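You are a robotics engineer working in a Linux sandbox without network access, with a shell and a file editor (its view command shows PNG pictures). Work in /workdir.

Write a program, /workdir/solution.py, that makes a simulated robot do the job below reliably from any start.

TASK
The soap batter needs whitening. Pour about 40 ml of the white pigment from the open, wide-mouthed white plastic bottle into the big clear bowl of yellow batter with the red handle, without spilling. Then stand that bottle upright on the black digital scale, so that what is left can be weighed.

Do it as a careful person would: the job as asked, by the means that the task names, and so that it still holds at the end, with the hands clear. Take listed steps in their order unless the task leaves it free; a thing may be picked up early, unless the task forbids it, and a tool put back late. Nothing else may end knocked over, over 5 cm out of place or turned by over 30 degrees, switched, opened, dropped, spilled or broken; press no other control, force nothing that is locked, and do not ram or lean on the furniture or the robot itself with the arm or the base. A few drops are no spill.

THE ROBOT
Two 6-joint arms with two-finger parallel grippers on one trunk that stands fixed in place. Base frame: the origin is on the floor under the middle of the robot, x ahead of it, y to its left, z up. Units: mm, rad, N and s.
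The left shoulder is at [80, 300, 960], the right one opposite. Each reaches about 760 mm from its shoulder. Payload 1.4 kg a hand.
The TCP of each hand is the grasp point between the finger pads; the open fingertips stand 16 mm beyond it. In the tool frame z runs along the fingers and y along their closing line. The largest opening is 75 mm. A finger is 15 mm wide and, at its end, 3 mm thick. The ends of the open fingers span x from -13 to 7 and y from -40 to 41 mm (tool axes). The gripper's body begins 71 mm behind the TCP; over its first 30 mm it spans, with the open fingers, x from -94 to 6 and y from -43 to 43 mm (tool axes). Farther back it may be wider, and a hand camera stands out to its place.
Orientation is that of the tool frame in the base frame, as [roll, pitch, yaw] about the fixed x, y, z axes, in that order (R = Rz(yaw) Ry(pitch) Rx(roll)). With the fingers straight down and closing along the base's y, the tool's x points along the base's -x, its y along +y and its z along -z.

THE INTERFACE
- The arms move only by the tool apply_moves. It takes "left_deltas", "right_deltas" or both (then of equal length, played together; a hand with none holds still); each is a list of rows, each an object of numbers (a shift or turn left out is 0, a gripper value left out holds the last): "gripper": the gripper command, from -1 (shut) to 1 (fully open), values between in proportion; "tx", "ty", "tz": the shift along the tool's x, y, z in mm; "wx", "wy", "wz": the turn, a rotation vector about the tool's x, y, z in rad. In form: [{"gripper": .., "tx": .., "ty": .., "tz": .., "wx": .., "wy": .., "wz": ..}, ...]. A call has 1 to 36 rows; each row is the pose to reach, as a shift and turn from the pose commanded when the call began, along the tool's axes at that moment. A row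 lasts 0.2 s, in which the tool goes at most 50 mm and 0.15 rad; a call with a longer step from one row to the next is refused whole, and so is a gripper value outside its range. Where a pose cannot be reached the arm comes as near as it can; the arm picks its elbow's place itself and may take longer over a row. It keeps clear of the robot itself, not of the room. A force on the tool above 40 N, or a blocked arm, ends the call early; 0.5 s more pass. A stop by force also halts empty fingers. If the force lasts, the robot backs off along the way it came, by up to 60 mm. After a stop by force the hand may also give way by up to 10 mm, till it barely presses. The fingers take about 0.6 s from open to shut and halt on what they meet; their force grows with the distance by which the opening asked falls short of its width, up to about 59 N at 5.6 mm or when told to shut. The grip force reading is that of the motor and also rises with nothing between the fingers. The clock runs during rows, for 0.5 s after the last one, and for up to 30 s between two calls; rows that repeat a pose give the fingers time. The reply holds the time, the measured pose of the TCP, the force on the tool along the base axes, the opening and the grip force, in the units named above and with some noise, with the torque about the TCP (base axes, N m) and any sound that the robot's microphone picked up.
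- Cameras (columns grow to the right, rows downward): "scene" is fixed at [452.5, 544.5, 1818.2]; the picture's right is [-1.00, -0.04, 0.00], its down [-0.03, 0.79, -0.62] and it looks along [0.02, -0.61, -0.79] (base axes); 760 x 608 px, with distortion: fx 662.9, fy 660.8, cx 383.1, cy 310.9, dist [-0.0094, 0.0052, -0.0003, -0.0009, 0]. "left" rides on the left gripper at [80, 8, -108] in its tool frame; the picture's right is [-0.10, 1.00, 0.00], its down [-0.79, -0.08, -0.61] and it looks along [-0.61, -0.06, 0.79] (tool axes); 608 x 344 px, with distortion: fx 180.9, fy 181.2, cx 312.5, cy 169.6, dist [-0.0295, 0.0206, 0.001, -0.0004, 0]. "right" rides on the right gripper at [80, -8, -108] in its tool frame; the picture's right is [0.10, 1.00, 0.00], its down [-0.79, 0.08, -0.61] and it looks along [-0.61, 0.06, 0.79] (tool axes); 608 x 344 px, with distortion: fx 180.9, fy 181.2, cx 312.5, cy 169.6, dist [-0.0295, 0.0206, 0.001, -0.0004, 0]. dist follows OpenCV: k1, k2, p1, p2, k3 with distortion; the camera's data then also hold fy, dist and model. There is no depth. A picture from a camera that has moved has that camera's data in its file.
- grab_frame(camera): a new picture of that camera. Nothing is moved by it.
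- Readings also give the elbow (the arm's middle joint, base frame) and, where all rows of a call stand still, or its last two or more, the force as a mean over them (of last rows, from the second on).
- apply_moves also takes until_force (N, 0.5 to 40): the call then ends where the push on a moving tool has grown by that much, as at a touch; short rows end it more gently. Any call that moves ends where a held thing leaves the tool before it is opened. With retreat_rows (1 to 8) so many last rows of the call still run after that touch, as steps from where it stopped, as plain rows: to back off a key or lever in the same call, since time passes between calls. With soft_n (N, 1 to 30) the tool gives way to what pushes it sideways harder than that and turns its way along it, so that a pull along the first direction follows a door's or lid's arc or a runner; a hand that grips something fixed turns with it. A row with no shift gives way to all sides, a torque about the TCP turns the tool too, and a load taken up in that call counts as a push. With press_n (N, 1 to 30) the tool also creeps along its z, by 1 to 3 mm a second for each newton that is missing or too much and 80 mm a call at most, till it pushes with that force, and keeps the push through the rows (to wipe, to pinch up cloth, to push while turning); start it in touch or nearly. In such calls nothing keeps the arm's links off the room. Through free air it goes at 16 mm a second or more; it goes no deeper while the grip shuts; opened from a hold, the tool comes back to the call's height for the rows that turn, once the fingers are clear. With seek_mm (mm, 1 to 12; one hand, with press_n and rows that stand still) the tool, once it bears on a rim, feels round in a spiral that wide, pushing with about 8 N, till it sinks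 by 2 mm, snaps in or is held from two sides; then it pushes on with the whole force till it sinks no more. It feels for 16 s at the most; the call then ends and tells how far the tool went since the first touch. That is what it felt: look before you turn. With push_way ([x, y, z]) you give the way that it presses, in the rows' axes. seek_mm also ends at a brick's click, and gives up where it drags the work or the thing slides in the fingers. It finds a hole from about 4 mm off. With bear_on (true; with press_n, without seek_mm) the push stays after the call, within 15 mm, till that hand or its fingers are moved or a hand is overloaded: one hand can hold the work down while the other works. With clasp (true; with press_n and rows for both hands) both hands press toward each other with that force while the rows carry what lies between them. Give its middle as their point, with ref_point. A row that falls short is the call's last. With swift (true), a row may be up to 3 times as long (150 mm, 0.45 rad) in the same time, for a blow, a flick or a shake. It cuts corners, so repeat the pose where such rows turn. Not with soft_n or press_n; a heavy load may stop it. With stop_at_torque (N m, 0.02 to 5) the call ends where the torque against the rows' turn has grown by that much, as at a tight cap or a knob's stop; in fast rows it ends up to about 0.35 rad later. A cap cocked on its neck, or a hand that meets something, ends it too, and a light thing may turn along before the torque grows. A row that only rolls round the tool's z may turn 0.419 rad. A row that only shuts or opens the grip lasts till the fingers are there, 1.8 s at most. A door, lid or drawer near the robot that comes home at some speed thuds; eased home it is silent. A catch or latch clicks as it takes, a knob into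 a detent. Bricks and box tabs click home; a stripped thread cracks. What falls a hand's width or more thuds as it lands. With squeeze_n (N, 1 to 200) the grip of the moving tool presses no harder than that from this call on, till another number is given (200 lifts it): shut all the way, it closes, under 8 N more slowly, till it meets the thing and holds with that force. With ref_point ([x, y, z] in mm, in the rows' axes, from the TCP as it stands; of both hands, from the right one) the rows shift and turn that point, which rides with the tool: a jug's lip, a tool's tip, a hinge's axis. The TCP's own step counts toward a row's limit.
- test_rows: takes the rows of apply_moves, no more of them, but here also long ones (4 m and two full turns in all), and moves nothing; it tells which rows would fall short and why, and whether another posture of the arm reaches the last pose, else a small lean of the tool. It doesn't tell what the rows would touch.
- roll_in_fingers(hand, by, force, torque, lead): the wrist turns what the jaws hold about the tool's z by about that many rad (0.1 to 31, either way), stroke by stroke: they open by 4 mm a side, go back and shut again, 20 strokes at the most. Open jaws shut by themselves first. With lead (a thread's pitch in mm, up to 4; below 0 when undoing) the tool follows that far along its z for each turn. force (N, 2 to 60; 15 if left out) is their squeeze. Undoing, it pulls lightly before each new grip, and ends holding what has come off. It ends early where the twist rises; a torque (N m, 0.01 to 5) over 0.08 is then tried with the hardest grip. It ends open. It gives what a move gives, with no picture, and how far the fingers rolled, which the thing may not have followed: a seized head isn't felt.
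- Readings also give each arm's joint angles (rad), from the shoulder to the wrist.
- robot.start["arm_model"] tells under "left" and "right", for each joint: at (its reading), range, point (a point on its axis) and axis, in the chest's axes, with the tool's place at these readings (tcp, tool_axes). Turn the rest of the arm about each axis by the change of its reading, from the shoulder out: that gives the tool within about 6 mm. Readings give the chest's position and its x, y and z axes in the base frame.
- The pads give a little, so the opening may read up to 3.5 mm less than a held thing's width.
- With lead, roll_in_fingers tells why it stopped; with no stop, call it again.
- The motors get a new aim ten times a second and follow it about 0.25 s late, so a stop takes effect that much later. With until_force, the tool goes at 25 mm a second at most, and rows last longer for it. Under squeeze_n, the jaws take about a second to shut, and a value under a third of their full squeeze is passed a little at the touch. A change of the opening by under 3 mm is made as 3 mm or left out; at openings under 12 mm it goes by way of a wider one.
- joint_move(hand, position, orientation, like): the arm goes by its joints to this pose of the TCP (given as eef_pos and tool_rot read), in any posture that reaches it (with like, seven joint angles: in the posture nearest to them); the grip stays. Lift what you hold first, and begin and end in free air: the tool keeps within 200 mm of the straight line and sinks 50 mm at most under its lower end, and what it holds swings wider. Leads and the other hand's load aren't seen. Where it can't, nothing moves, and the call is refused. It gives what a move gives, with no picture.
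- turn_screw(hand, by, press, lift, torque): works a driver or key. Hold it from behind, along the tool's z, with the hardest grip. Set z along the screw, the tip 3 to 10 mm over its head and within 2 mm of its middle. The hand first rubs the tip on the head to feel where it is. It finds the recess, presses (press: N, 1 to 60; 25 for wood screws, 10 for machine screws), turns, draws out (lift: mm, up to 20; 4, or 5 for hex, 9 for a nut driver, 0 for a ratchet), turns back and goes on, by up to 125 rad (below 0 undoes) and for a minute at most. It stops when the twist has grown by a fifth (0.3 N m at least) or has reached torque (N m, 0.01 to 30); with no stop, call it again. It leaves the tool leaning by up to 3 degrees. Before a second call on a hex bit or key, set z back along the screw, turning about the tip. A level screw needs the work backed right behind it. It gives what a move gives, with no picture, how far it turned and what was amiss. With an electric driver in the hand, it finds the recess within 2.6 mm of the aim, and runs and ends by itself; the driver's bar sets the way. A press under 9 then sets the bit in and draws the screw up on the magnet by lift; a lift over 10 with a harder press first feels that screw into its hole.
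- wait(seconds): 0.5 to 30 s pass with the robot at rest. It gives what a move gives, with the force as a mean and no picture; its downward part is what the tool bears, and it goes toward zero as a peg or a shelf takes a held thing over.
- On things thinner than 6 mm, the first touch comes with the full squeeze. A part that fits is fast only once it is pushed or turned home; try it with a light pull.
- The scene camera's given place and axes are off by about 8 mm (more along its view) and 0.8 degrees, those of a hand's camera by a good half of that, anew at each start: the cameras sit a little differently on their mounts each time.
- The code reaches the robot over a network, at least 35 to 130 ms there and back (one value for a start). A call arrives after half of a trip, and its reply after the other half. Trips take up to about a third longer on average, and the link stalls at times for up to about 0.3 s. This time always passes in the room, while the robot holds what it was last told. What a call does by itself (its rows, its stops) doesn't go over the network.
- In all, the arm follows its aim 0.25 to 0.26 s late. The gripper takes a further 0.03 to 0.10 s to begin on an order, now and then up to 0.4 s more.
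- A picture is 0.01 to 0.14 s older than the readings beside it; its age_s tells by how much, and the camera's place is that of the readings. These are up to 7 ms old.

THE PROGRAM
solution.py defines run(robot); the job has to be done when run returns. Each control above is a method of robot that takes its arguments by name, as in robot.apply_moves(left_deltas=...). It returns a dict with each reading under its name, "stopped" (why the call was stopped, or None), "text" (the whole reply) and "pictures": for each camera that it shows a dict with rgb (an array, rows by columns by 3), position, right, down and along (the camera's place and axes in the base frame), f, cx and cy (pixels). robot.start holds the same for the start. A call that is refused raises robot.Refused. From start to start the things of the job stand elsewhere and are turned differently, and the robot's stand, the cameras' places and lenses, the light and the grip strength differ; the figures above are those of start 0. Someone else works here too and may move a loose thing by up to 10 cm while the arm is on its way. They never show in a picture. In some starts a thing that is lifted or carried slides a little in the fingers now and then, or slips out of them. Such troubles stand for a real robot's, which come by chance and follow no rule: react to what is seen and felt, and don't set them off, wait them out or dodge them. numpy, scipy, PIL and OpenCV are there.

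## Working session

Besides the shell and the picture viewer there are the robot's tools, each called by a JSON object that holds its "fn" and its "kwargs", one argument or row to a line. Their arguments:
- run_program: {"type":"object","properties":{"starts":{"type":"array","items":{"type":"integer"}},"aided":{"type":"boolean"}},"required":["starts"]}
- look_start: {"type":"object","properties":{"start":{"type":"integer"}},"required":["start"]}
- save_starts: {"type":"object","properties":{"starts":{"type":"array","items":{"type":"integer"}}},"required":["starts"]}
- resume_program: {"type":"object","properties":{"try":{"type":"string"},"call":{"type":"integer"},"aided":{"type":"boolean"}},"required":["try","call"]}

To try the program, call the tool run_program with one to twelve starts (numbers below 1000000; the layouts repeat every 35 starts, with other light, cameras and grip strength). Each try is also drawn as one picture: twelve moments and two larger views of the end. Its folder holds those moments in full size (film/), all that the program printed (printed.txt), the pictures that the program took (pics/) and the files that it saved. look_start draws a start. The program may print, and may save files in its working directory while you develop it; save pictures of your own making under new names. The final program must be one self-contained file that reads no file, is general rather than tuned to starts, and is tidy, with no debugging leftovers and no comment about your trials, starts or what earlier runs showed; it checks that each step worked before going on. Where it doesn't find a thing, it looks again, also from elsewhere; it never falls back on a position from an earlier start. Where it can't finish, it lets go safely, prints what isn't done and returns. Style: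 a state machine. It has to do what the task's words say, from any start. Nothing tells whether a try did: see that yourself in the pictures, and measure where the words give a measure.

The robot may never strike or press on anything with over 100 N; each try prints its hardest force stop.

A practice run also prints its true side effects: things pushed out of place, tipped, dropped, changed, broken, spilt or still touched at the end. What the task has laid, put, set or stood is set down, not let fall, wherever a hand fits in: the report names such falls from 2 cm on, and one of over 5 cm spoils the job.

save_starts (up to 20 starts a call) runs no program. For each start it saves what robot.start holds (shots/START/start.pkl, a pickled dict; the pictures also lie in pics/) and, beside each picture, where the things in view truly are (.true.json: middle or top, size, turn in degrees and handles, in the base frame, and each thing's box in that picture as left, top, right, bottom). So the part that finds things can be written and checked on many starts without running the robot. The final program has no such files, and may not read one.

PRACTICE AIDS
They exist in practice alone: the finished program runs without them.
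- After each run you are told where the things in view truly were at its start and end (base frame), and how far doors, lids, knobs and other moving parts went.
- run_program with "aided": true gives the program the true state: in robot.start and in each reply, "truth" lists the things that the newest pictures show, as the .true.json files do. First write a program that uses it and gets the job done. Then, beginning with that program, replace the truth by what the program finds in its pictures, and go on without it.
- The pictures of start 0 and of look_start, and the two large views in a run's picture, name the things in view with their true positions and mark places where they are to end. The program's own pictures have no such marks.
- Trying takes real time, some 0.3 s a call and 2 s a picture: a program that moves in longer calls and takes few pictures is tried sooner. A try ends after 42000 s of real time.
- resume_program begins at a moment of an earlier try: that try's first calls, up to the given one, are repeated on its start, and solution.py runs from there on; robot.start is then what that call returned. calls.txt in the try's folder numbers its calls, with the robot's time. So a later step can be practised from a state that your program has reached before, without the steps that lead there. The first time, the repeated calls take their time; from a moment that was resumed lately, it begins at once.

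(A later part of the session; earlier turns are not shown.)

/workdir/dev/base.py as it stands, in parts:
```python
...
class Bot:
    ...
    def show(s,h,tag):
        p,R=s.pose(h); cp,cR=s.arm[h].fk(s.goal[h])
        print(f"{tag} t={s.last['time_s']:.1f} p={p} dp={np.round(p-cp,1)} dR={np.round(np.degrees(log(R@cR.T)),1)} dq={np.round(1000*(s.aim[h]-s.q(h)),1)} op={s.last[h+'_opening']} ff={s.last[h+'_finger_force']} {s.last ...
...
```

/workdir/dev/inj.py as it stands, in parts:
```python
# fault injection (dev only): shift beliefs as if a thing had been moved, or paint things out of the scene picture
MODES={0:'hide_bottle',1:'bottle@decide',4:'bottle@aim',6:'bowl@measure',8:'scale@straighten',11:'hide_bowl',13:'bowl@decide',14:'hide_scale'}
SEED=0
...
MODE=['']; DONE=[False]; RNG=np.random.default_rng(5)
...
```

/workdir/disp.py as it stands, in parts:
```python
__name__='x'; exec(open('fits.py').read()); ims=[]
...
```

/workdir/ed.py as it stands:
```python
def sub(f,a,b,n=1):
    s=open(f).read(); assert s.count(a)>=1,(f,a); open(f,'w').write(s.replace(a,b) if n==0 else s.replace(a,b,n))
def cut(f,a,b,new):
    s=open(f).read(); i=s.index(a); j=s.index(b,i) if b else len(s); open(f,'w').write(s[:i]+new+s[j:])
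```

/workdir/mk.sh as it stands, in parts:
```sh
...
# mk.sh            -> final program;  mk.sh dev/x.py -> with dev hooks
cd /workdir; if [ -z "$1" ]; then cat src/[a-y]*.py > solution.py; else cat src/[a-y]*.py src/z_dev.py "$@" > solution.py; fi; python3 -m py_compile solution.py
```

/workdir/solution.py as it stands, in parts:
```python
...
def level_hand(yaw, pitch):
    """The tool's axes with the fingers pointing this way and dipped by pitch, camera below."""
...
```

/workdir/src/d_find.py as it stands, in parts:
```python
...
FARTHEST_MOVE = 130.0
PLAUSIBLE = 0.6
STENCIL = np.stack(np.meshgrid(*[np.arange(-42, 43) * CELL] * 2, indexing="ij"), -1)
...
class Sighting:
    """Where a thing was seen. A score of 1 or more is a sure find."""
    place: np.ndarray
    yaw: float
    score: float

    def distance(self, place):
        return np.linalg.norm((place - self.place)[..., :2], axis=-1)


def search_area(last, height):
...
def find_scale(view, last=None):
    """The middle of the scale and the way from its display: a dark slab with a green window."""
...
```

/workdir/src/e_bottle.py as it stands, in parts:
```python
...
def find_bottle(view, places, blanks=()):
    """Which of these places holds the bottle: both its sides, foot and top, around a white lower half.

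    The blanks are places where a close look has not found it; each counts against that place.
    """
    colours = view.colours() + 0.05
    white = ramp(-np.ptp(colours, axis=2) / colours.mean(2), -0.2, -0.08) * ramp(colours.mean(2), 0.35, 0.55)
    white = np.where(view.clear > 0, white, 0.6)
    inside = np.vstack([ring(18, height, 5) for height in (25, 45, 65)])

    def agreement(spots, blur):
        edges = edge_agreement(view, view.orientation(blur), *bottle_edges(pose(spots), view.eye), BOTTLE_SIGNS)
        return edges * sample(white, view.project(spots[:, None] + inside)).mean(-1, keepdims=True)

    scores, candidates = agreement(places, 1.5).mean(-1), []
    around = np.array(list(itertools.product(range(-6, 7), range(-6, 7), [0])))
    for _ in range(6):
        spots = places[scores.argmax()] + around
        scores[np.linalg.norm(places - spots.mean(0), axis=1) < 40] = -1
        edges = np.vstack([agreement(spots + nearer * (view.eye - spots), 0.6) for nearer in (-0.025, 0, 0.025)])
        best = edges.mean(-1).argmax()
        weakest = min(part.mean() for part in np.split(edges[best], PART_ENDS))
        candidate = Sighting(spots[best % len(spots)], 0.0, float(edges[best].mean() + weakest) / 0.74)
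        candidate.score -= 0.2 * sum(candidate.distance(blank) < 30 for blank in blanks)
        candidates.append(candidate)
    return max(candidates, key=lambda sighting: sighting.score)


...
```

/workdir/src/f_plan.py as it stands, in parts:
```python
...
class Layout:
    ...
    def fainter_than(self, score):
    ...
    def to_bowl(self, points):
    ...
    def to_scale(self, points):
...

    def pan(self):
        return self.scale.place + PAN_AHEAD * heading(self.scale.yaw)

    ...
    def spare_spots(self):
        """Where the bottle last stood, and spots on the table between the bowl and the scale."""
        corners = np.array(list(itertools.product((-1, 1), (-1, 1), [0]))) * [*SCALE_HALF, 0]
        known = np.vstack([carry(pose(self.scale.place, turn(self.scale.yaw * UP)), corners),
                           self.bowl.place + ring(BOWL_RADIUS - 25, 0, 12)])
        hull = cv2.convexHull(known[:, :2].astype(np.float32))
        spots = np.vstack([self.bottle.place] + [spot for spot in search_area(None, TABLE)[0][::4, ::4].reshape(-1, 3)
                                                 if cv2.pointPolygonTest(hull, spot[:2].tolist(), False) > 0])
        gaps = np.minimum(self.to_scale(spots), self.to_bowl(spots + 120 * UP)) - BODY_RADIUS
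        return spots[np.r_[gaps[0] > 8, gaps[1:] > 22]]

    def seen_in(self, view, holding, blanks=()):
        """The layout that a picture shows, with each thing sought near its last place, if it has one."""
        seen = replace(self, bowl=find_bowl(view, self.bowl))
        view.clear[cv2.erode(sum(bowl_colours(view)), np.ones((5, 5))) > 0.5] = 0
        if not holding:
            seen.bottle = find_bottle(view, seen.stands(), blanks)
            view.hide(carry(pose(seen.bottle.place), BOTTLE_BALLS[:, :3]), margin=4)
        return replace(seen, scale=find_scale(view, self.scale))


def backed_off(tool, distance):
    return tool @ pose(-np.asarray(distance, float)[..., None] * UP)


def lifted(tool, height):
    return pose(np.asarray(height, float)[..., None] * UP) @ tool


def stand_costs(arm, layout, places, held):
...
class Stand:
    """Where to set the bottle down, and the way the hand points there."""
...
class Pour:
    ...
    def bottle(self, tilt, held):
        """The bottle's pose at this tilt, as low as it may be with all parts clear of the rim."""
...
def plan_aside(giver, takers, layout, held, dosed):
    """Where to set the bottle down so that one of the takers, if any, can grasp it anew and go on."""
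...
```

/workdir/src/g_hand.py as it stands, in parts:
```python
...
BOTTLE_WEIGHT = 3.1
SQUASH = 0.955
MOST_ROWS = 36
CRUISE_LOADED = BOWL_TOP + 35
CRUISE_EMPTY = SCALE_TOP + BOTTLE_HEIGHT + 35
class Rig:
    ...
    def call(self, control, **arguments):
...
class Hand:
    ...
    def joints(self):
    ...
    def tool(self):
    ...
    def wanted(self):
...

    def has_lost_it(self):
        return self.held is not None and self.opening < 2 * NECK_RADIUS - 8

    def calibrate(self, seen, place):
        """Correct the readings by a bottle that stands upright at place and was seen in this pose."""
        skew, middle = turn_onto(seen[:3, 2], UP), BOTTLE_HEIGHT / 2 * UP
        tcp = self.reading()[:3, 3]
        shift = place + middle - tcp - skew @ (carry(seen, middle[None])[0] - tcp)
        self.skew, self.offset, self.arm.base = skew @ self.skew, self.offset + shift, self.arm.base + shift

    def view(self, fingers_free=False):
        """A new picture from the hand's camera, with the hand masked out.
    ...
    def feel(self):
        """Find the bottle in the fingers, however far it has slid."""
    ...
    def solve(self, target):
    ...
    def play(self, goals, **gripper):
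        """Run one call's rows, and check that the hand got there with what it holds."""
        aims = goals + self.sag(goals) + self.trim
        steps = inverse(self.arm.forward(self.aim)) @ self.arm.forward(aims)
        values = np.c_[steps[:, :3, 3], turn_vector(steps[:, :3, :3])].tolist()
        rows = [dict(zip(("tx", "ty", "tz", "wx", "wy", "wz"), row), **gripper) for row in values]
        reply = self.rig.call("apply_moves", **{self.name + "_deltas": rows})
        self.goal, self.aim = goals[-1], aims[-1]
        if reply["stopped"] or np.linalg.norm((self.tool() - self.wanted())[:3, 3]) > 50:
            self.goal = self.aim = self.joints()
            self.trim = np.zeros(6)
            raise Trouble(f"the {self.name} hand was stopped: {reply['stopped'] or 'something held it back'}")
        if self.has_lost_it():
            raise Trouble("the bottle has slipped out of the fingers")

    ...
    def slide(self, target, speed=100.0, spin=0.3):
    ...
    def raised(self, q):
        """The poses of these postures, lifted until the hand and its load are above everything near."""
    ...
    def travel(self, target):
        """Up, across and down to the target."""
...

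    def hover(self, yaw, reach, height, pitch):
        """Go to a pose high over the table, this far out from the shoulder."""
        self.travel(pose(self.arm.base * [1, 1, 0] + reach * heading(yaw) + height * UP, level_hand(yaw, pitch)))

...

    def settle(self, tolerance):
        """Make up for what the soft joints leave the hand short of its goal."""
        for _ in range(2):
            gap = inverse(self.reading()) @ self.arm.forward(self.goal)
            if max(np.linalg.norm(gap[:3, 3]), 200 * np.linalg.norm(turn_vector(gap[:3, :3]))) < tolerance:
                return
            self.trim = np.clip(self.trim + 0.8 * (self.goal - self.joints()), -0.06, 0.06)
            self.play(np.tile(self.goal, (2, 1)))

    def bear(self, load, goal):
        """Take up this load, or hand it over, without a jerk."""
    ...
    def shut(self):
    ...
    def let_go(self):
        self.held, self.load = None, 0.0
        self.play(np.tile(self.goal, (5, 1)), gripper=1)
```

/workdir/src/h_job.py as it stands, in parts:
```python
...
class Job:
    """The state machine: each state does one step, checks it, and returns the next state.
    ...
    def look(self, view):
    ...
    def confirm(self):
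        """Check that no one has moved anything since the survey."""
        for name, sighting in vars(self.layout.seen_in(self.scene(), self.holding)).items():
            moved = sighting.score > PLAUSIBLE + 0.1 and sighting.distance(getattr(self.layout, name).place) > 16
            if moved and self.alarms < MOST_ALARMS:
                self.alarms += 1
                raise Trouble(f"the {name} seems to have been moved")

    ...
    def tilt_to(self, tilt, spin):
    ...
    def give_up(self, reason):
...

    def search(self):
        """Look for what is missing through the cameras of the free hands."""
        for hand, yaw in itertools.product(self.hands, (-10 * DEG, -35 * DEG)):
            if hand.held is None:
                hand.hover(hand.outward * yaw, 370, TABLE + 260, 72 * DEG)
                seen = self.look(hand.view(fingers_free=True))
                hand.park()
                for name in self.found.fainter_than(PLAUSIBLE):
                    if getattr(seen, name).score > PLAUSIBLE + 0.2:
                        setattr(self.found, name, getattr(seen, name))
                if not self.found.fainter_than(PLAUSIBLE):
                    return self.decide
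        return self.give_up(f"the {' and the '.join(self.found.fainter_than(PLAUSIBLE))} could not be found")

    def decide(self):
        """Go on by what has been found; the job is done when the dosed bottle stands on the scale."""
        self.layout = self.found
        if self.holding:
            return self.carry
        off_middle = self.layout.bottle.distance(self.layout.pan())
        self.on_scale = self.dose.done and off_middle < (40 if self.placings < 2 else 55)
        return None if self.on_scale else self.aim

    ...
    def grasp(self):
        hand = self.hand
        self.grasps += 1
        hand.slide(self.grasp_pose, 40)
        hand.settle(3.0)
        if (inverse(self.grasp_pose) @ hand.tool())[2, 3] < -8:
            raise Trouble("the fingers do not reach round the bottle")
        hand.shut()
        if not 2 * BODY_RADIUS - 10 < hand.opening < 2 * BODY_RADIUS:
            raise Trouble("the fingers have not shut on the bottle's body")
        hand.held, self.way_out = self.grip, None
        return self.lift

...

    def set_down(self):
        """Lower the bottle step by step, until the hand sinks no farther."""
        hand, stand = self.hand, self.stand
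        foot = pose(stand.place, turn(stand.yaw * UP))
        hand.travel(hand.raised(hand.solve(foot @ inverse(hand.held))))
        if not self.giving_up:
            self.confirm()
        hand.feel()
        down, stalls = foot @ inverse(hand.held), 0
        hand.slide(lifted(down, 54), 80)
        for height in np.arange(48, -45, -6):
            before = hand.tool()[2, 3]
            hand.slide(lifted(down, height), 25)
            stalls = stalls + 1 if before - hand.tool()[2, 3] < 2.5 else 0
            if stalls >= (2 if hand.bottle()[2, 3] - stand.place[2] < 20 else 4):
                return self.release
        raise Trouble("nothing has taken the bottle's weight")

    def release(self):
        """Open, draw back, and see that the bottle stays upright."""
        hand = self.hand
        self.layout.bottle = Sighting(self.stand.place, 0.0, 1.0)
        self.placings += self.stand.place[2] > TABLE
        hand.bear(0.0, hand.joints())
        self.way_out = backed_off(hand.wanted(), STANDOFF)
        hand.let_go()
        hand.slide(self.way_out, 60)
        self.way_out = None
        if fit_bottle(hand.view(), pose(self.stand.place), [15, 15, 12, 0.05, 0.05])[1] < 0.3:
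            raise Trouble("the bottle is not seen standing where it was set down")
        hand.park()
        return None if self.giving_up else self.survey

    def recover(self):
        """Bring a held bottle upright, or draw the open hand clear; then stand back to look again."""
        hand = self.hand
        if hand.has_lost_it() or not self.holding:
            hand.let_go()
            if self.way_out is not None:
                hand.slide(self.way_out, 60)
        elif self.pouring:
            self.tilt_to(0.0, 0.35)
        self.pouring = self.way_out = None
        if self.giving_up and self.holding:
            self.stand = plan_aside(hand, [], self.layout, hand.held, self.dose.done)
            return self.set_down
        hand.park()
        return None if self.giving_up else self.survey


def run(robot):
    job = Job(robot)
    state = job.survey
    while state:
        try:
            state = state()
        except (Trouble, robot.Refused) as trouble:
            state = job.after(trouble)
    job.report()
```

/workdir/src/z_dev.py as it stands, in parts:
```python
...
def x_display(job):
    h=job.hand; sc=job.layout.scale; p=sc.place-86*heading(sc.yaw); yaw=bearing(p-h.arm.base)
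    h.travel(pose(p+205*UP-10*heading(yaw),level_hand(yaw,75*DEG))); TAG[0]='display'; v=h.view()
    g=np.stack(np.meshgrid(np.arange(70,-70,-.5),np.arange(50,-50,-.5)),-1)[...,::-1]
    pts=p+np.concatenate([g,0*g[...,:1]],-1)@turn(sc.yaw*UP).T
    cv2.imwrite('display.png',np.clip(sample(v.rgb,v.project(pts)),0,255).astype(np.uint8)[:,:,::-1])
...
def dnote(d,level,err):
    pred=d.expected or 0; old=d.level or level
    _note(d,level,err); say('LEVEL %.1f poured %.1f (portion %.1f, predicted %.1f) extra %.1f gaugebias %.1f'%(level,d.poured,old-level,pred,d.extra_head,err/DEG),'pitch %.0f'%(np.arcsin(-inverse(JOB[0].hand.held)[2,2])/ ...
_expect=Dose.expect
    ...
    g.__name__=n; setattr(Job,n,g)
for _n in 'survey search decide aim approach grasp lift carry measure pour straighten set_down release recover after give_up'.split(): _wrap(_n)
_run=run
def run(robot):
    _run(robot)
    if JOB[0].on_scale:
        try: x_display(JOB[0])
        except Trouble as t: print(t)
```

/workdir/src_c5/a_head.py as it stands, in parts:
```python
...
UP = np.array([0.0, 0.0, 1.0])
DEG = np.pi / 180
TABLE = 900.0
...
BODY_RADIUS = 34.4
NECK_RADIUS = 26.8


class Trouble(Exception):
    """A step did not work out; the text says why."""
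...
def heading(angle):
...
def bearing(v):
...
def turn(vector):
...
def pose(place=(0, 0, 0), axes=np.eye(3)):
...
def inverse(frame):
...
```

```bash
cd /workdir && python3 - <<'EOF'
from ed import *
H='src/g_hand.py'; J='src/h_job.py'; P='src/f_plan.py'
sub('src/d_find.py','PLAUSIBLE = 0.6','PLAUSIBLE = 0.85')
sub('src/e_bottle.py','candidate.score -= 0.2 *','candidate.score -= 0.12 *')
sub(J,'sighting.score > PLAUSIBLE + 0.1 and','sighting.score > 0.7 and')
cut(H,'    def has_lost_it','    def calibrate','')
sub(H,'''        reply = self.rig.call("apply_moves", **{self.name + "_deltas": rows})
        self.goal, self.aim = goals[-1], aims[-1]
        if reply["stopped"] or np.linalg.norm((self.tool() - self.wanted())[:3, 3]) > 50:
            self.goal = self.aim = self.joints()
''','''        opening = self.opening
        reply = self.rig.call("apply_moves", **{self.name + "_deltas": rows})
        self.goal, self.aim = goals[-1], aims[-1]
        lag = np.linalg.norm((self.tool() - self.wanted())[:3, 3])
        if reply["stopped"] or lag > (17 if self.held is None else 45):
            self.goal = self.aim = self.joints()
''')
sub(H,'''        if self.has_lost_it():
            raise Trouble("the bottle has slipped out of the fingers")''','''        if self.held is not None and self.opening < min(opening - 3, BODY_GRIP):
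            raise Trouble("the bottle has slipped in the fingers")''')
sub(H,'''SQUASH = 0.955
''','''SQUASH = 0.955
BODY_GRIP, NECK_GRIP = 2 * BODY_RADIUS - 10, 2 * NECK_RADIUS - 12
''')
cut(H,'    def hover(self','    def settle','''    def hover(self, yaw):
        """Draw the empty hand in, high and looking down, with the arm swung outward by yaw."""
        place = self.arm.base * [1, 1, 0] + 230 * heading(self.outward * yaw) + (CRUISE_EMPTY + 20) * UP
        self.travel(pose(place, level_hand(self.outward * yaw, 85 * DEG)))

    def park(self):
        """Swing aside, out of the other arm's way and the scene camera's sight; a bottle stays upright."""
        if self.held is None:
            self.hover(70 * DEG)
        else:
            yaw = self.outward * 15 * DEG
            place = self.arm.base * [1, 1, 0] + 450 * heading(yaw) + CRUISE_LOADED * UP
            self.travel(pose(place, turn(yaw * UP)) @ inverse(self.held))

''')
sub(H,'''        self.held, self.load = None, 0.0
''','''        self.held, self.load, self.trim = None, 0.0, np.zeros(6)
''')
sub(J,'if not 2 * BODY_RADIUS - 10 < hand.opening < 2 * BODY_RADIUS:','if not BODY_GRIP < hand.opening < 2 * BODY_RADIUS:')
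cut(J,'    def search(self):','    def decide','''    def search(self):
        """Look for what is missing through the cameras of the free hands."""
        for yaw, hand in itertools.product((-30 * DEG, 0.0), self.hands):
            if hand.held is None:
                hand.hover(yaw)
                self.found = self.found.completed_by(self.look(hand.view(fingers_free=True)))
                hand.park()
                if not self.found.fainter_than(PLAUSIBLE):
                    return self.decide
        return self.give_up(f"the {' and the '.join(self.found.fainter_than(PLAUSIBLE))} could not be found")

''')
sub(P,'''        return replace(seen, scale=find_scale(view, self.scale))
''','''        return replace(seen, scale=find_scale(view, self.scale))

    def completed_by(self, other):
        """With what is missing taken from another camera's layout, lined up by a thing that both show."""
        missing, unseen = self.fainter_than(PLAUSIBLE), other.fainter_than(PLAUSIBLE)
        shifts = [(getattr(self, name).place - getattr(other, name).place) * [1, 1, 0]
                  for name in ("scale", "bottle", "bowl") if name not in missing + unseen]
        shift = next((shift for shift in shifts if np.linalg.norm(shift) < 100), 0)
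        return replace(self, **{name: replace(sighting, place=sighting.place + shift)
                                for name, sighting in vars(other).items() if name in missing and name not in unseen})
''')
cut(J,'    def set_down(self):','    def release','''    def set_down(self):
        """Bring the bottle over the place where it is to stand."""
        hand = self.hand
        hand.travel(hand.raised(hand.solve(self.stand.foot() @ inverse(hand.held))))
        if not self.giving_up:
            self.confirm()
        return self.lower

    def lower(self):
        """Go down step by step, until the hand sinks no farther."""
        hand, stalls = self.hand, 0
        hand.feel()
        down = self.stand.foot() @ inverse(hand.held)
        start = np.clip((hand.wanted() - down)[2, 3], 0, 54)
        hand.slide(lifted(down, start), 80)
        for height in np.arange(start - 6, -45, -6):
            before = hand.tool()[2, 3]
            hand.slide(lifted(down, height), 25)
            stalls = stalls + 1 if before - hand.tool()[2, 3] < 2.5 else 0
            if stalls >= (2 if hand.bottle()[2, 3] - self.stand.place[2] < 20 else 4):
                return self.release
        raise Trouble("nothing has taken the bottle's weight")

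''')
cut(J,'    def recover(self):','def run(robot)','''    def recover(self):
        """Bring a held bottle upright, or draw the open hand clear; then stand back to look again."""
        hand, pouring, way_out = self.hand, self.pouring, self.way_out
        self.way_out = None
        if not self.holding or hand.opening < NECK_GRIP:
            hand.let_go()
            if way_out is not None:
                hand.slide(way_out, 60)
        elif pouring:
            self.tilt_to(0.0, 0.35)
        self.pouring = None
        if self.holding and (self.giving_up or hand.opening < BODY_GRIP):
            return self.put_back
        hand.park()
        return None if self.giving_up else self.survey

    def put_back(self):
        """Stand the bottle down by the shortest way, as when it hangs by no more than its neck."""
        hand = self.hand
        if hand.opening < BODY_GRIP:
            hand.held = hand.held @ pose((inverse(hand.held)[2, 3] - NECK_HEIGHT) * UP)
        below = np.r_[hand.bottle()[:2, 3], TABLE]
        self.stand = Stand(below, bearing(hand.bottle()[:3, 0]), 0.0)
        if self.layout.bottle.distance(below) < 45 and self.layout.elbow_room(below) > 3:
            return self.lower
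        self.stand = plan_aside(hand, [], self.layout, hand.held, self.dose.done)
        return self.set_down


''')
sub(P,'''    yaw: float
    cost: float

''','''    yaw: float
    cost: float

    def foot(self):
        return pose(self.place, turn(self.yaw * UP))

''')
sub(P,'''    def pan(self):''','''    def elbow_room(self, spots):
        """How far a bottle on these spots of the table is from the bowl and the scale."""
        return np.minimum(self.to_scale(spots), self.to_bowl(spots + 120 * UP)) - BODY_RADIUS

    def pan(self):''')
sub(P,'''        gaps = np.minimum(self.to_scale(spots), self.to_bowl(spots + 120 * UP)) - BODY_RADIUS
''','''        gaps = self.elbow_room(spots)
''')
sub('src/a_head.py','NECK_RADIUS = 26.8','NECK_RADIUS = 26.8\nNECK_HEIGHT = 143.0')
sub('src/z_dev.py',"set_down release","set_down lower put_back release")
sub('src/z_dev.py',"    h.travel(pose(p+205","    h.travel(pose(p+205")
# injection: neck catch
sub('dev/inj.py',"MODES={0:'hide_bottle',","MODES={15:'neck',16:'neck_late',17:'hide_bottle',18:'hide_bowl',19:'hide_scale',0:'hide_bottle',")
open('dev/inj.py','a').write('''
_lift=Job.lift
def lift(job):
    h=job.hand
    if MODE[0].startswith('neck') and not DONE[0]:
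        DONE[0]=True; held=h.held; h.let_go(); h.slide(lifted(h.wanted(),144-inverse(held)[2,3]),40); h.settle(2.); h.shut(); h.held=held; print('neck opening',h.opening)
        h.bear(BOTTLE_WEIGHT,h.goal)
        if MODE[0]=='neck_late': h.slide(lifted(h.wanted(),50),50)
        raise Trouble('injected neck catch')
    return _lift(job)
Job.lift=lift
''')
EOF
./mk.sh dev/inj.py; grep -n "has_lost_it\|hover(" solution.py
```

```text
1091:    def hover(self, yaw):
1099:            self.hover(70 * DEG)
1235:                hand.hover(yaw)
```

```bash
cd /workdir && python3 - <<'EOF'
from ed import *
J='src/h_job.py'; P='src/f_plan.py'
cut(J,'    def put_back(self):','def run(robot)','''    def put_back(self):
        """Stand the bottle down on the table. If it hangs by no more than its neck, go the shortest way."""
        hand = self.hand
        if hand.opening < BODY_GRIP:
            hand.held = hand.held @ pose((inverse(hand.held)[2, 3] - NECK_HEIGHT) * UP)
            spots = np.vstack([self.layout.spare_spots(), self.layout.pan()])
            distances = np.linalg.norm((spots - hand.bottle()[:3, 3])[:, :2], axis=1)
            if distances.min() < 45:
                self.stand = Stand(spots[distances.argmin()], bearing(hand.bottle()[:3, 0]), 0.0)
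                return self.lower
        self.stand = plan_aside(hand, [], self.layout, hand.held, self.dose.done)
        return self.set_down


''')
cut(P,'    def elbow_room','    def pan(self)','')
sub(P,'''        gaps = self.elbow_room(spots)
''','''        gaps = np.minimum(self.to_scale(spots), self.to_bowl(spots + 120 * UP)) - BODY_RADIUS
''')
sub(J,'''        hand, pouring, way_out = self.hand, self.pouring, self.way_out
        self.way_out = None
''','''        hand, way_out, self.way_out = self.hand, self.way_out, None
''')
sub(J,'        elif pouring:','        elif self.pouring:')
EOF
./mk.sh dev/inj.py
```

```text
(no output)
```

{"fn": "run_program", "kwargs": {
  "starts": [0,11,14,15,16,17,18,19],
  "aided": true
}}

```text
start 0: the program ran to its end; ended at 383 s after 205 calls; force stops 0; side effects: none; picture: runs/025_start0/film.png
truly, at the start (base frame, mm): titanium dioxide bottle middle [618.0, 43.0, 975.0], turned 89.0 degrees; batter bowl middle [556.0, -149.0, 965.0], turned -174.0 degrees; digital scale pan top [618.0, 180.0, 918.0], turned -90.0 degrees; digital scale tare button middle [514.0, 125.0, 919.0], slid to -0.0 (shut 0.0, open 2.0); digital scale middle [600.0, 180.0, 909.0], turned -90.0 degrees; nozzle cap middle [600.0, -450.0, 926.0], turned -90.0 degrees
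truly, at the end (base frame, mm): titanium dioxide bottle middle [615.0, 171.0, 993.0], turned 96.0 degrees; batter bowl middle [556.0, -149.0, 965.0], turned -174.0 degrees; digital scale pan top [618.0, 180.0, 918.0], turned -90.0 degrees; digital scale tare button middle [514.0, 125.0, 919.0], slid to -0.0 (shut 0.0, open 2.0); digital scale middle [600.0, 180.0, 909.0], turned -90.0 degrees
truly, parts that move: digital scale tare button slides from 0 (shut) to 2 (open) mm: -0 at the start, -0 to -0 on the way, -0 at the end
MODE 0 hide_bottle
Trouble: the right hand was stopped: stopped in row 8 (right hand): the held thing left the tool; the commanded pose is now the measured one.
About 39 ml of pigment have been poured.
The bottle stands on the scale.

start 11: the program ran to its end; ended at 197 s after 99 calls; force stops 0; side effects: none; picture: runs/025_start11/film.png
truly, at the start (base frame, mm): titanium dioxide bottle middle [550.0, -60.0, 975.0], turned -90.0 degrees; batter bowl middle [552.0, -313.0, 965.0], turned -173.0 degrees; digital scale pan top [568.0, 80.0, 918.0], turned -90.0 degrees; digital scale tare button middle [464.0, 25.0, 919.0], slid to -0.0 (shut 0.0, open 2.0); nozzle cap middle [550.0, -550.0, 926.0], turned -90.0 degrees; digital scale middle [550.0, 80.0, 909.0], turned -90.0 degrees
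truly, at the end (base frame, mm): titanium dioxide bottle middle [570.0, 83.0, 993.0], turned -69.0 degrees; batter bowl middle [552.0, -313.0, 965.0], turned -173.0 degrees; digital scale pan top [568.0, 80.0, 918.0], turned -90.0 degrees; digital scale tare button middle [464.0, 25.0, 919.0], slid to -0.0 (shut 0.0, open 2.0); digital scale middle [550.0, 80.0, 909.0], turned -90.0 degrees
truly, parts that move: digital scale tare button slides from 0 (shut) to 2 (open) mm: -0 at the start, -0 to -0 on the way, -0 at the end
MODE 11 hide_bowl
Trouble: the bowl seems to have been moved.
About 40 ml of pigment have been poured.
The bottle stands on the scale.

start 14: the program ran to its end; ended at 261 s after 130 calls; force stops 0; side effects: none; picture: runs/025_start14/film.png
truly, at the start (base frame, mm): titanium dioxide bottle middle [600.0, -60.0, 975.0], turned -90.0 degrees; batter bowl middle [681.0, -291.0, 965.0], turned 107.0 degrees; digital scale pan top [618.0, 80.0, 918.0], turned -90.0 degrees; digital scale tare button middle [514.0, 25.0, 919.0], slid to -0.0 (shut 0.0, open 2.0); digital scale middle [600.0, 80.0, 909.0], turned -90.0 degrees; nozzle cap middle [600.0, -550.0, 926.0], turned -90.0 degrees
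truly, at the end (base frame, mm): titanium dioxide bottle middle [613.0, 70.0, 993.0], turned -73.0 degrees; batter bowl middle [681.0, -291.0, 965.0], turned 107.0 degrees; digital scale pan top [618.0, 80.0, 918.0], turned -90.0 degrees; digital scale tare button middle [514.0, 25.0, 919.0], slid to -0.0 (shut 0.0, open 2.0); digital scale middle [600.0, 80.0, 909.0], turned -90.0 degrees
truly, parts that move: digital scale tare button slides from 0 (shut) to 2 (open) mm: -0 at the start, -0 to -0 on the way, -0 at the end
MODE 14 hide_scale
Trouble: the scale seems to have been moved.
About 40 ml of pigment have been poured.
The bottle stands on the scale.

start 15: the program ran to its end; ended at 256 s after 129 calls; force stops 0; side effects: none; picture: runs/025_start15/film.png
truly, at the start (base frame, mm): titanium dioxide bottle middle [600.0, -10.0, 975.0], turned -90.0 degrees; batter bowl middle [637.0, -247.0, 965.0], turned 5.0 degrees; digital scale pan top [618.0, 130.0, 918.0], turned -90.0 degrees; digital scale tare button middle [514.0, 75.0, 919.0], slid to -0.0 (shut 0.0, open 2.0); digital scale middle [600.0, 130.0, 909.0], turned -90.0 degrees; nozzle cap middle [600.0, -500.0, 926.0], turned -90.0 degrees
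truly, at the end (base frame, mm): titanium dioxide bottle middle [612.0, 130.0, 993.0], turned -70.0 degrees; batter bowl middle [637.0, -247.0, 965.0], turned 4.0 degrees; digital scale pan top [618.0, 130.0, 918.0], turned -90.0 degrees; digital scale tare button middle [514.0, 75.0, 919.0], slid to -0.0 (shut 0.0, open 2.0); digital scale middle [600.0, 130.0, 909.0], turned -90.0 degrees
truly, parts that move: digital scale tare button slides from 0 (shut) to 2 (open) mm: -0 at the start, -0 to -0 on the way, -0 at the end
MODE 15 neck
neck opening 50.1
Trouble: injected neck catch.
Trouble: the right hand was stopped: stopped in row 9 (right hand): the held thing left the tool; the commanded pose is now the measured one.
About 37 ml of pigment have been poured.
The bottle stands on the scale.

start 16: the program ran to its end; ended at 208 s after 112 calls; force stops 0; side effects: none; picture: runs/025_start16/film.png
truly, at the start (base frame, mm): titanium dioxide bottle middle [550.0, 90.0, 975.0], turned -90.0 degrees; batter bowl middle [606.0, -191.0, 965.0], turned -19.0 degrees; digital scale pan top [568.0, 230.0, 918.0], turned -90.0 degrees; digital scale tare button middle [464.0, 175.0, 919.0], slid to -0.0 (shut 0.0, open 2.0); digital scale middle [550.0, 230.0, 909.0], turned -90.0 degrees; nozzle cap middle [550.0, -400.0, 926.0], turned -90.0 degrees
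truly, at the end (base frame, mm): titanium dioxide bottle middle [551.0, 206.0, 993.0], turned -89.0 degrees; batter bowl middle [606.0, -191.0, 965.0], turned -19.0 degrees; digital scale pan top [568.0, 230.0, 918.0], turned -90.0 degrees; digital scale tare button middle [464.0, 175.0, 919.0], slid to -0.0 (shut 0.0, open 2.0); digital scale middle [550.0, 230.0, 909.0], turned -90.0 degrees
truly, parts that move: digital scale tare button slides from 0 (shut) to 2 (open) mm: -0 at the start, -0 to -0 on the way, -0 at the end
MODE 16 neck_late
neck opening 52.5
Trouble: the right hand was stopped: stopped in row 7 (right hand): the held thing left the tool; the commanded pose is now the measured one.
About 40 ml of pigment have been poured.
The bottle stands on the scale.

start 17: the program ran to its end; ended at 249 s after 138 calls; force stops 0; side effects: none; picture: runs/025_start17/film.png
truly, at the start (base frame, mm): titanium dioxide bottle middle [472.0, 33.0, 975.0], turned -33.0 degrees; batter bowl middle [617.0, -193.0, 965.0], turned -87.0 degrees; digital scale pan top [568.0, 180.0, 918.0], turned -90.0 degrees; digital scale tare button middle [464.0, 125.0, 919.0], slid to -0.0 (shut 0.0, open 2.0); digital scale middle [550.0, 180.0, 909.0], turned -90.0 degrees; nozzle cap middle [550.0, -450.0, 926.0], turned -90.0 degrees
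truly, at the end (base frame, mm): titanium dioxide bottle middle [580.0, 181.0, 993.0], turned -14.0 degrees; batter bowl middle [617.0, -193.0, 965.0], turned -88.0 degrees; digital scale pan top [568.0, 180.0, 918.0], turned -90.0 degrees; digital scale middle [550.0, 180.0, 909.0], turned -90.0 degrees
truly, parts that move: digital scale tare button slides from 0 (shut) to 2 (open) mm: -0 at the start, -0 to -0 on the way, -0 at the end
MODE 17 hide_bottle
About 43 ml of pigment have been poured.
The bottle stands on the scale.

start 18: the program ran to its end; ended at 193 s after 101 calls; force stops 0; side effects: none; picture: runs/025_start18/film.png
truly, at the start (base frame, mm): titanium dioxide bottle middle [550.0, 90.0, 975.0], turned -90.0 degrees; batter bowl middle [649.0, -119.0, 965.0], turned 95.0 degrees; digital scale pan top [568.0, 230.0, 918.0], turned -90.0 degrees; digital scale tare button middle [464.0, 175.0, 919.0], slid to -0.0 (shut 0.0, open 2.0); digital scale middle [550.0, 230.0, 909.0], turned -90.0 degrees; nozzle cap middle [550.0, -400.0, 926.0], turned -90.0 degrees
truly, at the end (base frame, mm): titanium dioxide bottle middle [559.0, 213.0, 993.0], turned -79.0 degrees; batter bowl middle [649.0, -119.0, 965.0], turned 95.0 degrees; digital scale pan top [568.0, 230.0, 918.0], turned -90.0 degrees; digital scale tare button middle [464.0, 175.0, 919.0], slid to -0.0 (shut 0.0, open 2.0); digital scale middle [550.0, 230.0, 909.0], turned -90.0 degrees
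truly, parts that move: digital scale tare button slides from 0 (shut) to 2 (open) mm: -0 at the start, -0 to -0 on the way, -0 at the end
MODE 18 hide_bowl
Trouble: the bowl seems to have been moved.
About 38 ml of pigment have been poured.
The bottle stands on the scale.

start 19: the program ran to its end; ended at 231 s after 110 calls; force stops 0; side effects: none; picture: runs/025_start19/film.png
truly, at the start (base frame, mm): titanium dioxide bottle middle [550.0, -10.0, 975.0], turned -90.0 degrees; batter bowl middle [611.0, -213.0, 965.0], turned 86.0 degrees; digital scale pan top [568.0, 130.0, 918.0], turned -90.0 degrees; digital scale tare button middle [464.0, 75.0, 919.0], slid to -0.0 (shut 0.0, open 2.0); digital scale middle [550.0, 130.0, 909.0], turned -90.0 degrees; nozzle cap middle [550.0, -500.0, 926.0], turned -90.0 degrees
truly, at the end (base frame, mm): titanium dioxide bottle middle [566.0, 128.0, 993.0], turned -55.0 degrees; batter bowl middle [611.0, -213.0, 965.0], turned 86.0 degrees; digital scale pan top [568.0, 130.0, 918.0], turned -90.0 degrees; digital scale tare button middle [464.0, 75.0, 919.0], slid to -0.0 (shut 0.0, open 2.0); digital scale middle [550.0, 130.0, 909.0], turned -90.0 degrees
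truly, parts that move: digital scale tare button slides from 0 (shut) to 2 (open) mm: -0 at the start, -0 to -0 on the way, -0 at the end
MODE 19 hide_scale
Trouble: the bottle seems to have been moved.
Trouble: the scale seems to have been moved.
About 43 ml of pigment have been poured.
The bottle stands on the scale.
```

```bash
cd /workdir; for s in 0 14 15 16 17 19; do echo == $s; grep -E '^(LAYOUT|PICK|PLAN|LEVEL|STATE (after|give_up|put_back|search))' runs/025_start$s/log.txt | cut -c1-128 | sed 's/np.float64//g; s/array//g; s/gaugebias/gb/'; done; python3 disp.py runs/025_start{0,11,14,15,16,17,18,19}
```

```text
== 0
STATE search t=16
LAYOUT bowl [ 544. -184. 1030.] 185 s1.64 scale [596. 152. 918.] 0 s2.35 bottle [631.   1. 900.] 0 s1.08
PICK right pitch 18 h 78 offset [ 11.4 -45.3  -5.4] skew [-3.3  0.7  0. ]
STATE after t=77 the right hand was stopped: stopped in row 8 (right hand): the held thing left the tool; the commanded pose is 
LAYOUT bowl [ 544. -184. 1030.] 185 s1.95 scale [596. 152. 918.] 0 s2.93 bottle [635.   8. 900.] 0 s1.34
PICK left pitch 15 h 81 offset [ -6.  -19.7 -15.4] skew [2.7 0.  0. ]
PLAN pitch 16 tcp [ 3.3 -0.6 80.7] side 65 cost 1.5
LEVEL 257.2 poured 0.0 (portion 0.0, predicted 0.0) extra 9.0 gb -3.0 pitch 16
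LEVEL 228.1 poured 29.1 (portion 29.1, predicted 28.8) extra 9.0 gb -1.6 pitch 22
PLAN pitch 22 tcp [ 4.8 -0.3 83.6] Stand(place=([476.,   0., 900.]), yaw=(-0.573489946457073), cost=(4.
LAYOUT bowl [ 544. -184. 1030.] 185 s1.96 scale [596. 152. 918.] 0 s2.97 bottle [479.  -2. 900.] 0 s1.19
PICK right pitch 22 h 75 offset [  6.6 -33.5   0. ] skew [-3.   1.9  0. ]
PLAN pitch 24 tcp [-3.   0.2 72.1] side 65 cost 0.0
LEVEL 222.9 poured 29.1 (portion 5.2, predicted 0.0) extra 9.0 gb -1.7 pitch 24
LEVEL 213.3 poured 38.8 (portion 9.6, predicted 12.1) extra 6.6 gb -1.4 pitch 24
PLAN pitch 26 tcp [-2.2 -0.1 77.9] Stand(place=([476.,   0., 900.]), yaw=(-0.027503073050722526), cost=
LAYOUT bowl [ 544. -184. 1030.] 185 s1.96 scale [596. 152. 918.] 0 s2.95 bottle [479.   6. 900.] 0 s1.32
PICK left pitch 22 h 75 offset [  3.  -21.3   0.8] skew [3.3 2.2 0.1]
PLAN pitch 29 tcp [-2.7  0.3 78.5] Stand(place=([614., 152., 918.]), yaw=(-0.21762819972077355), cost=(
LAYOUT bowl [ 544. -184. 1030.] 185 s1.95 scale [596. 152. 918.] 0 s2.68 bottle [613. 145. 918.] 0 s1.86
== 14
STATE search t=16
LAYOUT bowl [ 688. -284. 1030.] 105 s1.33 scale [552. 148. 918.] 5 s0.88 bottle [566. -18. 900.] 0 s1.38
PICK right pitch 18 h 78 offset [-32.8  26.9 -11.2] skew [-2.2  2.7  0. ]
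PLAN pitch 22 tcp [ 5.1 -0.7 80.2] side 65 cost 3.9
LEVEL 254.8 poured 0.0 (portion 0.0, predicted 0.0) extra 9.0 gb -2.0 pitch 22
STATE after t=80 the scale seems to have been moved
LAYOUT bowl [ 688. -284. 1030.] 105 s1.61 scale [600.  84. 918.] 355 s2.26 bottle [566. -18. 900.] 0 s1.38
PLAN pitch 24 tcp [ 6.7 -0.2 81.3] Stand(place=([524., -96., 900.]), yaw=(0.3262889206765999), cost=(9.
STATE search t=130
LAYOUT bowl [ 688. -284. 1030.] 105 s1.63 scale [600.  84. 918.] 355 s2.35 bottle [ 572. -126.  900.] 0 s1.51
PICK right pitch 18 h 78 offset [ -1.5  -7.6 -22.1] skew [ 1.6 -0.5  0.1]
PLAN pitch 20 tcp [ 2.4 -0.2 78.5] side -65 cost 0.8
LEVEL 256.0 poured 0.0 (portion -1.1, predicted 0.0) extra 9.0 gb 0.9 pitch 20
LEVEL 215.8 poured 40.2 (portion 40.2, predicted 29.2) extra 20.0 gb 0.7 pitch 20
PLAN pitch 22 tcp [ 1.8 -0.1 79.3] Stand(place=([617.9,  82.4, 918. ]), yaw=(0.6062931721859791), cost=
LAYOUT bowl [ 688. -284. 1030.] 105 s1.63 scale [600.  84. 918.] 355 s2.07 bottle [615.  83. 918.] 0 s1.68
== 15
LAYOUT bowl [ 684. -244. 1030.] 10 s1.37 scale [632. 140. 918.] 5 s2.54 bottle [636. -11. 900.] 0 s1.29
PICK right pitch 18 h 78 offset [39.8  0.5  5.9] skew [-1.2  1.   0. ]
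STATE after t=46 injected neck catch
STATE put_back t=46
LAYOUT bowl [ 684. -244. 1030.] 10 s1.67 scale [632. 140. 918.] 5 s2.86 bottle [638. -11. 900.] 0 s1.30
PICK right pitch 18 h 78 offset [ 21.3 -11.5 -14. ] skew [ 2.2 -5.2 -0.1]
STATE after t=99 the right hand was stopped: stopped in row 9 (right hand): the held thing left the tool; the commanded pose is 
LAYOUT bowl [ 684. -244. 1030.] 10 s1.66 scale [632. 136. 918.] 5 s2.85 bottle [651.  -3. 900.] 0 s1.28
PICK right pitch 18 h 78 offset [34.3 -0.   1.5] skew [-0.7  0.1 -0. ]
PLAN pitch 20 tcp [ 1.5 -0.5 77.8] side 65 cost 0.1
LEVEL 256.8 poured 0.0 (portion 0.0, predicted 0.0) extra 9.0 gb -0.7 pitch 20
LEVEL 225.4 poured 31.3 (portion 31.3, predicted 29.1) extra 11.2 gb -0.2 pitch 20
LEVEL 219.7 poured 37.1 (portion 5.8, predicted 10.5) extra 6.5 gb -0.3 pitch 20
PLAN pitch 19 tcp [ 3.7 -0.3 77.9] Stand(place=([643.6, 132.6, 918. ]), yaw=(0.6629761283334794), cost=
LAYOUT bowl [ 684. -248. 1030.] 10 s1.64 scale [632. 140. 918.] 5 s2.58 bottle [643. 133. 918.] 0 s1.39
== 16
LAYOUT bowl [ 608. -196. 1030.] 340 s1.70 scale [544. 228. 918.] 0 s1.95 bottle [546.  94. 900.] 0 s1.32
PICK right pitch 18 h 78 offset [3.  0.5 0.4] skew [-3.4  1.5  0. ]
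STATE after t=50 the right hand was stopped: stopped in row 7 (right hand): the held thing left the tool; the commanded pose is 
LAYOUT bowl [ 608. -196. 1030.] 340 s2.00 scale [544. 228. 918.] 0 s2.55 bottle [542.  94. 900.] 0 s1.38
PICK right pitch 18 h 78 offset [5.6 3.  3.8] skew [-3.7  2.4  0. ]
PLAN pitch 20 tcp [ 0.6  0.1 77.4] side 65 cost 0.0
LEVEL 258.3 poured 0.0 (portion 0.0, predicted 0.0) extra 9.0 gb -2.5 pitch 21
LEVEL 223.5 poured 34.8 (portion 34.8, predicted 29.6) extra 14.1 gb -2.5 pitch 21
LEVEL 218.7 poured 39.5 (portion 4.8, predicted 6.6) extra 12.3 gb -2.1 pitch 21
PLAN pitch 19 tcp [ 0.4  0.  83.3] Stand(place=([545.4, 210.7, 918. ]), yaw=(0.8058314670411608), cost=
LAYOUT bowl [ 608. -196. 1030.] 340 s2.00 scale [544. 224. 918.] 355 s2.51 bottle [548. 208. 918.] 0 s1.62
== 17
STATE search t=14
LAYOUT bowl [ 612. -200. 1030.] 270 s1.71 scale [552. 172. 918.] 0 s2.36 bottle [467.  29. 900.] 0 s1.36
PICK right pitch 18 h 78 offset [-1.5 -0.4  2.7] skew [-3.   0.8  0. ]
PLAN pitch 20 tcp [ 3.2  0.3 78.1] side 65 cost 0.2
LEVEL 252.0 poured 0.0 (portion 0.0, predicted 0.0) extra 9.0 gb 1.4 pitch 20
LEVEL 236.1 poured 15.9 (portion 15.9, predicted 28.7) extra 9.0 gb -0.6 pitch 27
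LEVEL 209.4 poured 42.6 (portion 26.7, predicted 18.5) extra 17.2 gb -0.5 pitch 27
PLAN pitch 29 tcp [ 2.5  0.  79. ] Stand(place=([467.,  29., 900.]), yaw=(0.6865720076171549), cost=(4.
LAYOUT bowl [ 612. -200. 1030.] 270 s2.01 scale [552. 172. 918.] 0 s2.77 bottle [482.  32. 900.] 0 s1.54
PICK left pitch 22 h 75 offset [ -4.  -13.8  19.8] skew [-4.9 -1.4  0. ]
PLAN pitch 27 tcp [ 1.2  0.5 76.1] Stand(place=([570., 172., 918.]), yaw=(-0.22194690513311613), cost=(
LAYOUT bowl [ 612. -200. 1030.] 270 s2.01 scale [552. 172. 918.] 0 s2.61 bottle [580. 173. 918.] 0 s2.11
== 19
STATE search t=15
LAYOUT bowl [ 600. -212. 1030.] 85 s1.70 scale [488. 104. 918.] 355 s1.78 bottle [503. -10. 900.] 0 s1.29
PICK right pitch 22 h 75 offset [-47.6 -10.   -1.1] skew [1.7 2.1 0. ]
STATE after t=46 the bottle seems to have been moved
STATE search t=56
LAYOUT bowl [ 600. -212. 1030.] 85 s2.00 scale [528.  92. 918.] 355 s2.06 bottle [538. -27. 900.] 0 s1.39
PICK right pitch 22 h 75 offset [ -3.5 -23.4   1.3] skew [ 2.  3. -0.]
PLAN pitch 24 tcp [-1.8  0.2 75. ] side -65 cost 0.0
LEVEL 258.5 poured 0.0 (portion 0.0, predicted 0.0) extra 9.0 gb 1.5 pitch 24
STATE after t=117 the scale seems to have been moved
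LAYOUT bowl [ 600. -208. 1030.] 90 s1.27 scale [540. 120. 918.] 0 s2.60 bottle [538. -27. 900.] 0 s1.39
PLAN pitch 26 tcp [-0.2  0.  76.9] side -65 cost 0.3
LEVEL 259.0 poured 0.0 (portion -0.5, predicted 0.0) extra 9.0 gb 1.9 pitch 26
LEVEL 229.6 poured 29.4 (portion 29.4, predicted 28.7) extra 9.8 gb 1.8 pitch 26
LEVEL 216.2 poured 42.8 (portion 13.4, predicted 12.6) extra 10.6 gb 1.7 pitch 26
PLAN pitch 24 tcp [-1.   0.1 75.4] Stand(place=([558., 120., 918.]), yaw=(0.7091481597394207), cost=(0.
LAYOUT bowl [ 600. -212. 1030.] 85 s2.01 scale [540. 116. 918.] 355 s2.65 bottle [556. 124. 918.] 0 s1.54
```

```bash
cd /workdir && ls && wc -l src/*.py && cat mk.sh
```

```text
__pycache__
alias.pk
calfing.py
cam.py
crops.py
dev
disp.py
dump.py
dump2.py
ed.py
fits.py
kin.py
lg.sh
lib.py
mk.sh
mont.py
o1
o2
pics
ref.pk
runs
scn.py
shots
solution.py
src
src_c3
src_c4
src_c5
start0
t1.py
t2.py
t7.py
t_alias.py
t_alias2.py
t_bot.py
t_bundle.py
t_close.py
t_cmp.py
t_conf.py
t_creep.py
t_d.py
t_dev.py
t_findb.py
t_fing.py
t_flow.py
t_flow2.py
t_g2.py
t_gauge.py
t_held.py
t_held2.py
t_hull.py
t_kin.py
t_lay.py
t_plan.py
t_plan2.py
t_plan3.py
t_prof.py
t_r2.py
t_reach.py
t_rect.py
t_ref.py
t_ref2.py
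t_round.py
t_scene.py
t_scene2.py
t_seq.py
t_sil.py
t_slide.py
z1.py
zoom.py
   93 src/a_head.py
   89 src/b_arm.py
  112 src/c_view.py
   95 src/d_find.py
  140 src/e_bottle.py
  127 src/e_level.py
  232 src/f_plan.py
  235 src/g_hand.py
  321 src/h_job.py
   74 src/z_dev.py
 1518 total
#!/bin/bash
# mk.sh            -> final program;  mk.sh dev/x.py -> with dev hooks
cd /workdir; if [ -z "$1" ]; then cat src/[a-y]*.py > solution.py; else cat src/[a-y]*.py src/z_dev.py "$@" > solution.py; fi; python3 -m py_compile solution.py
```

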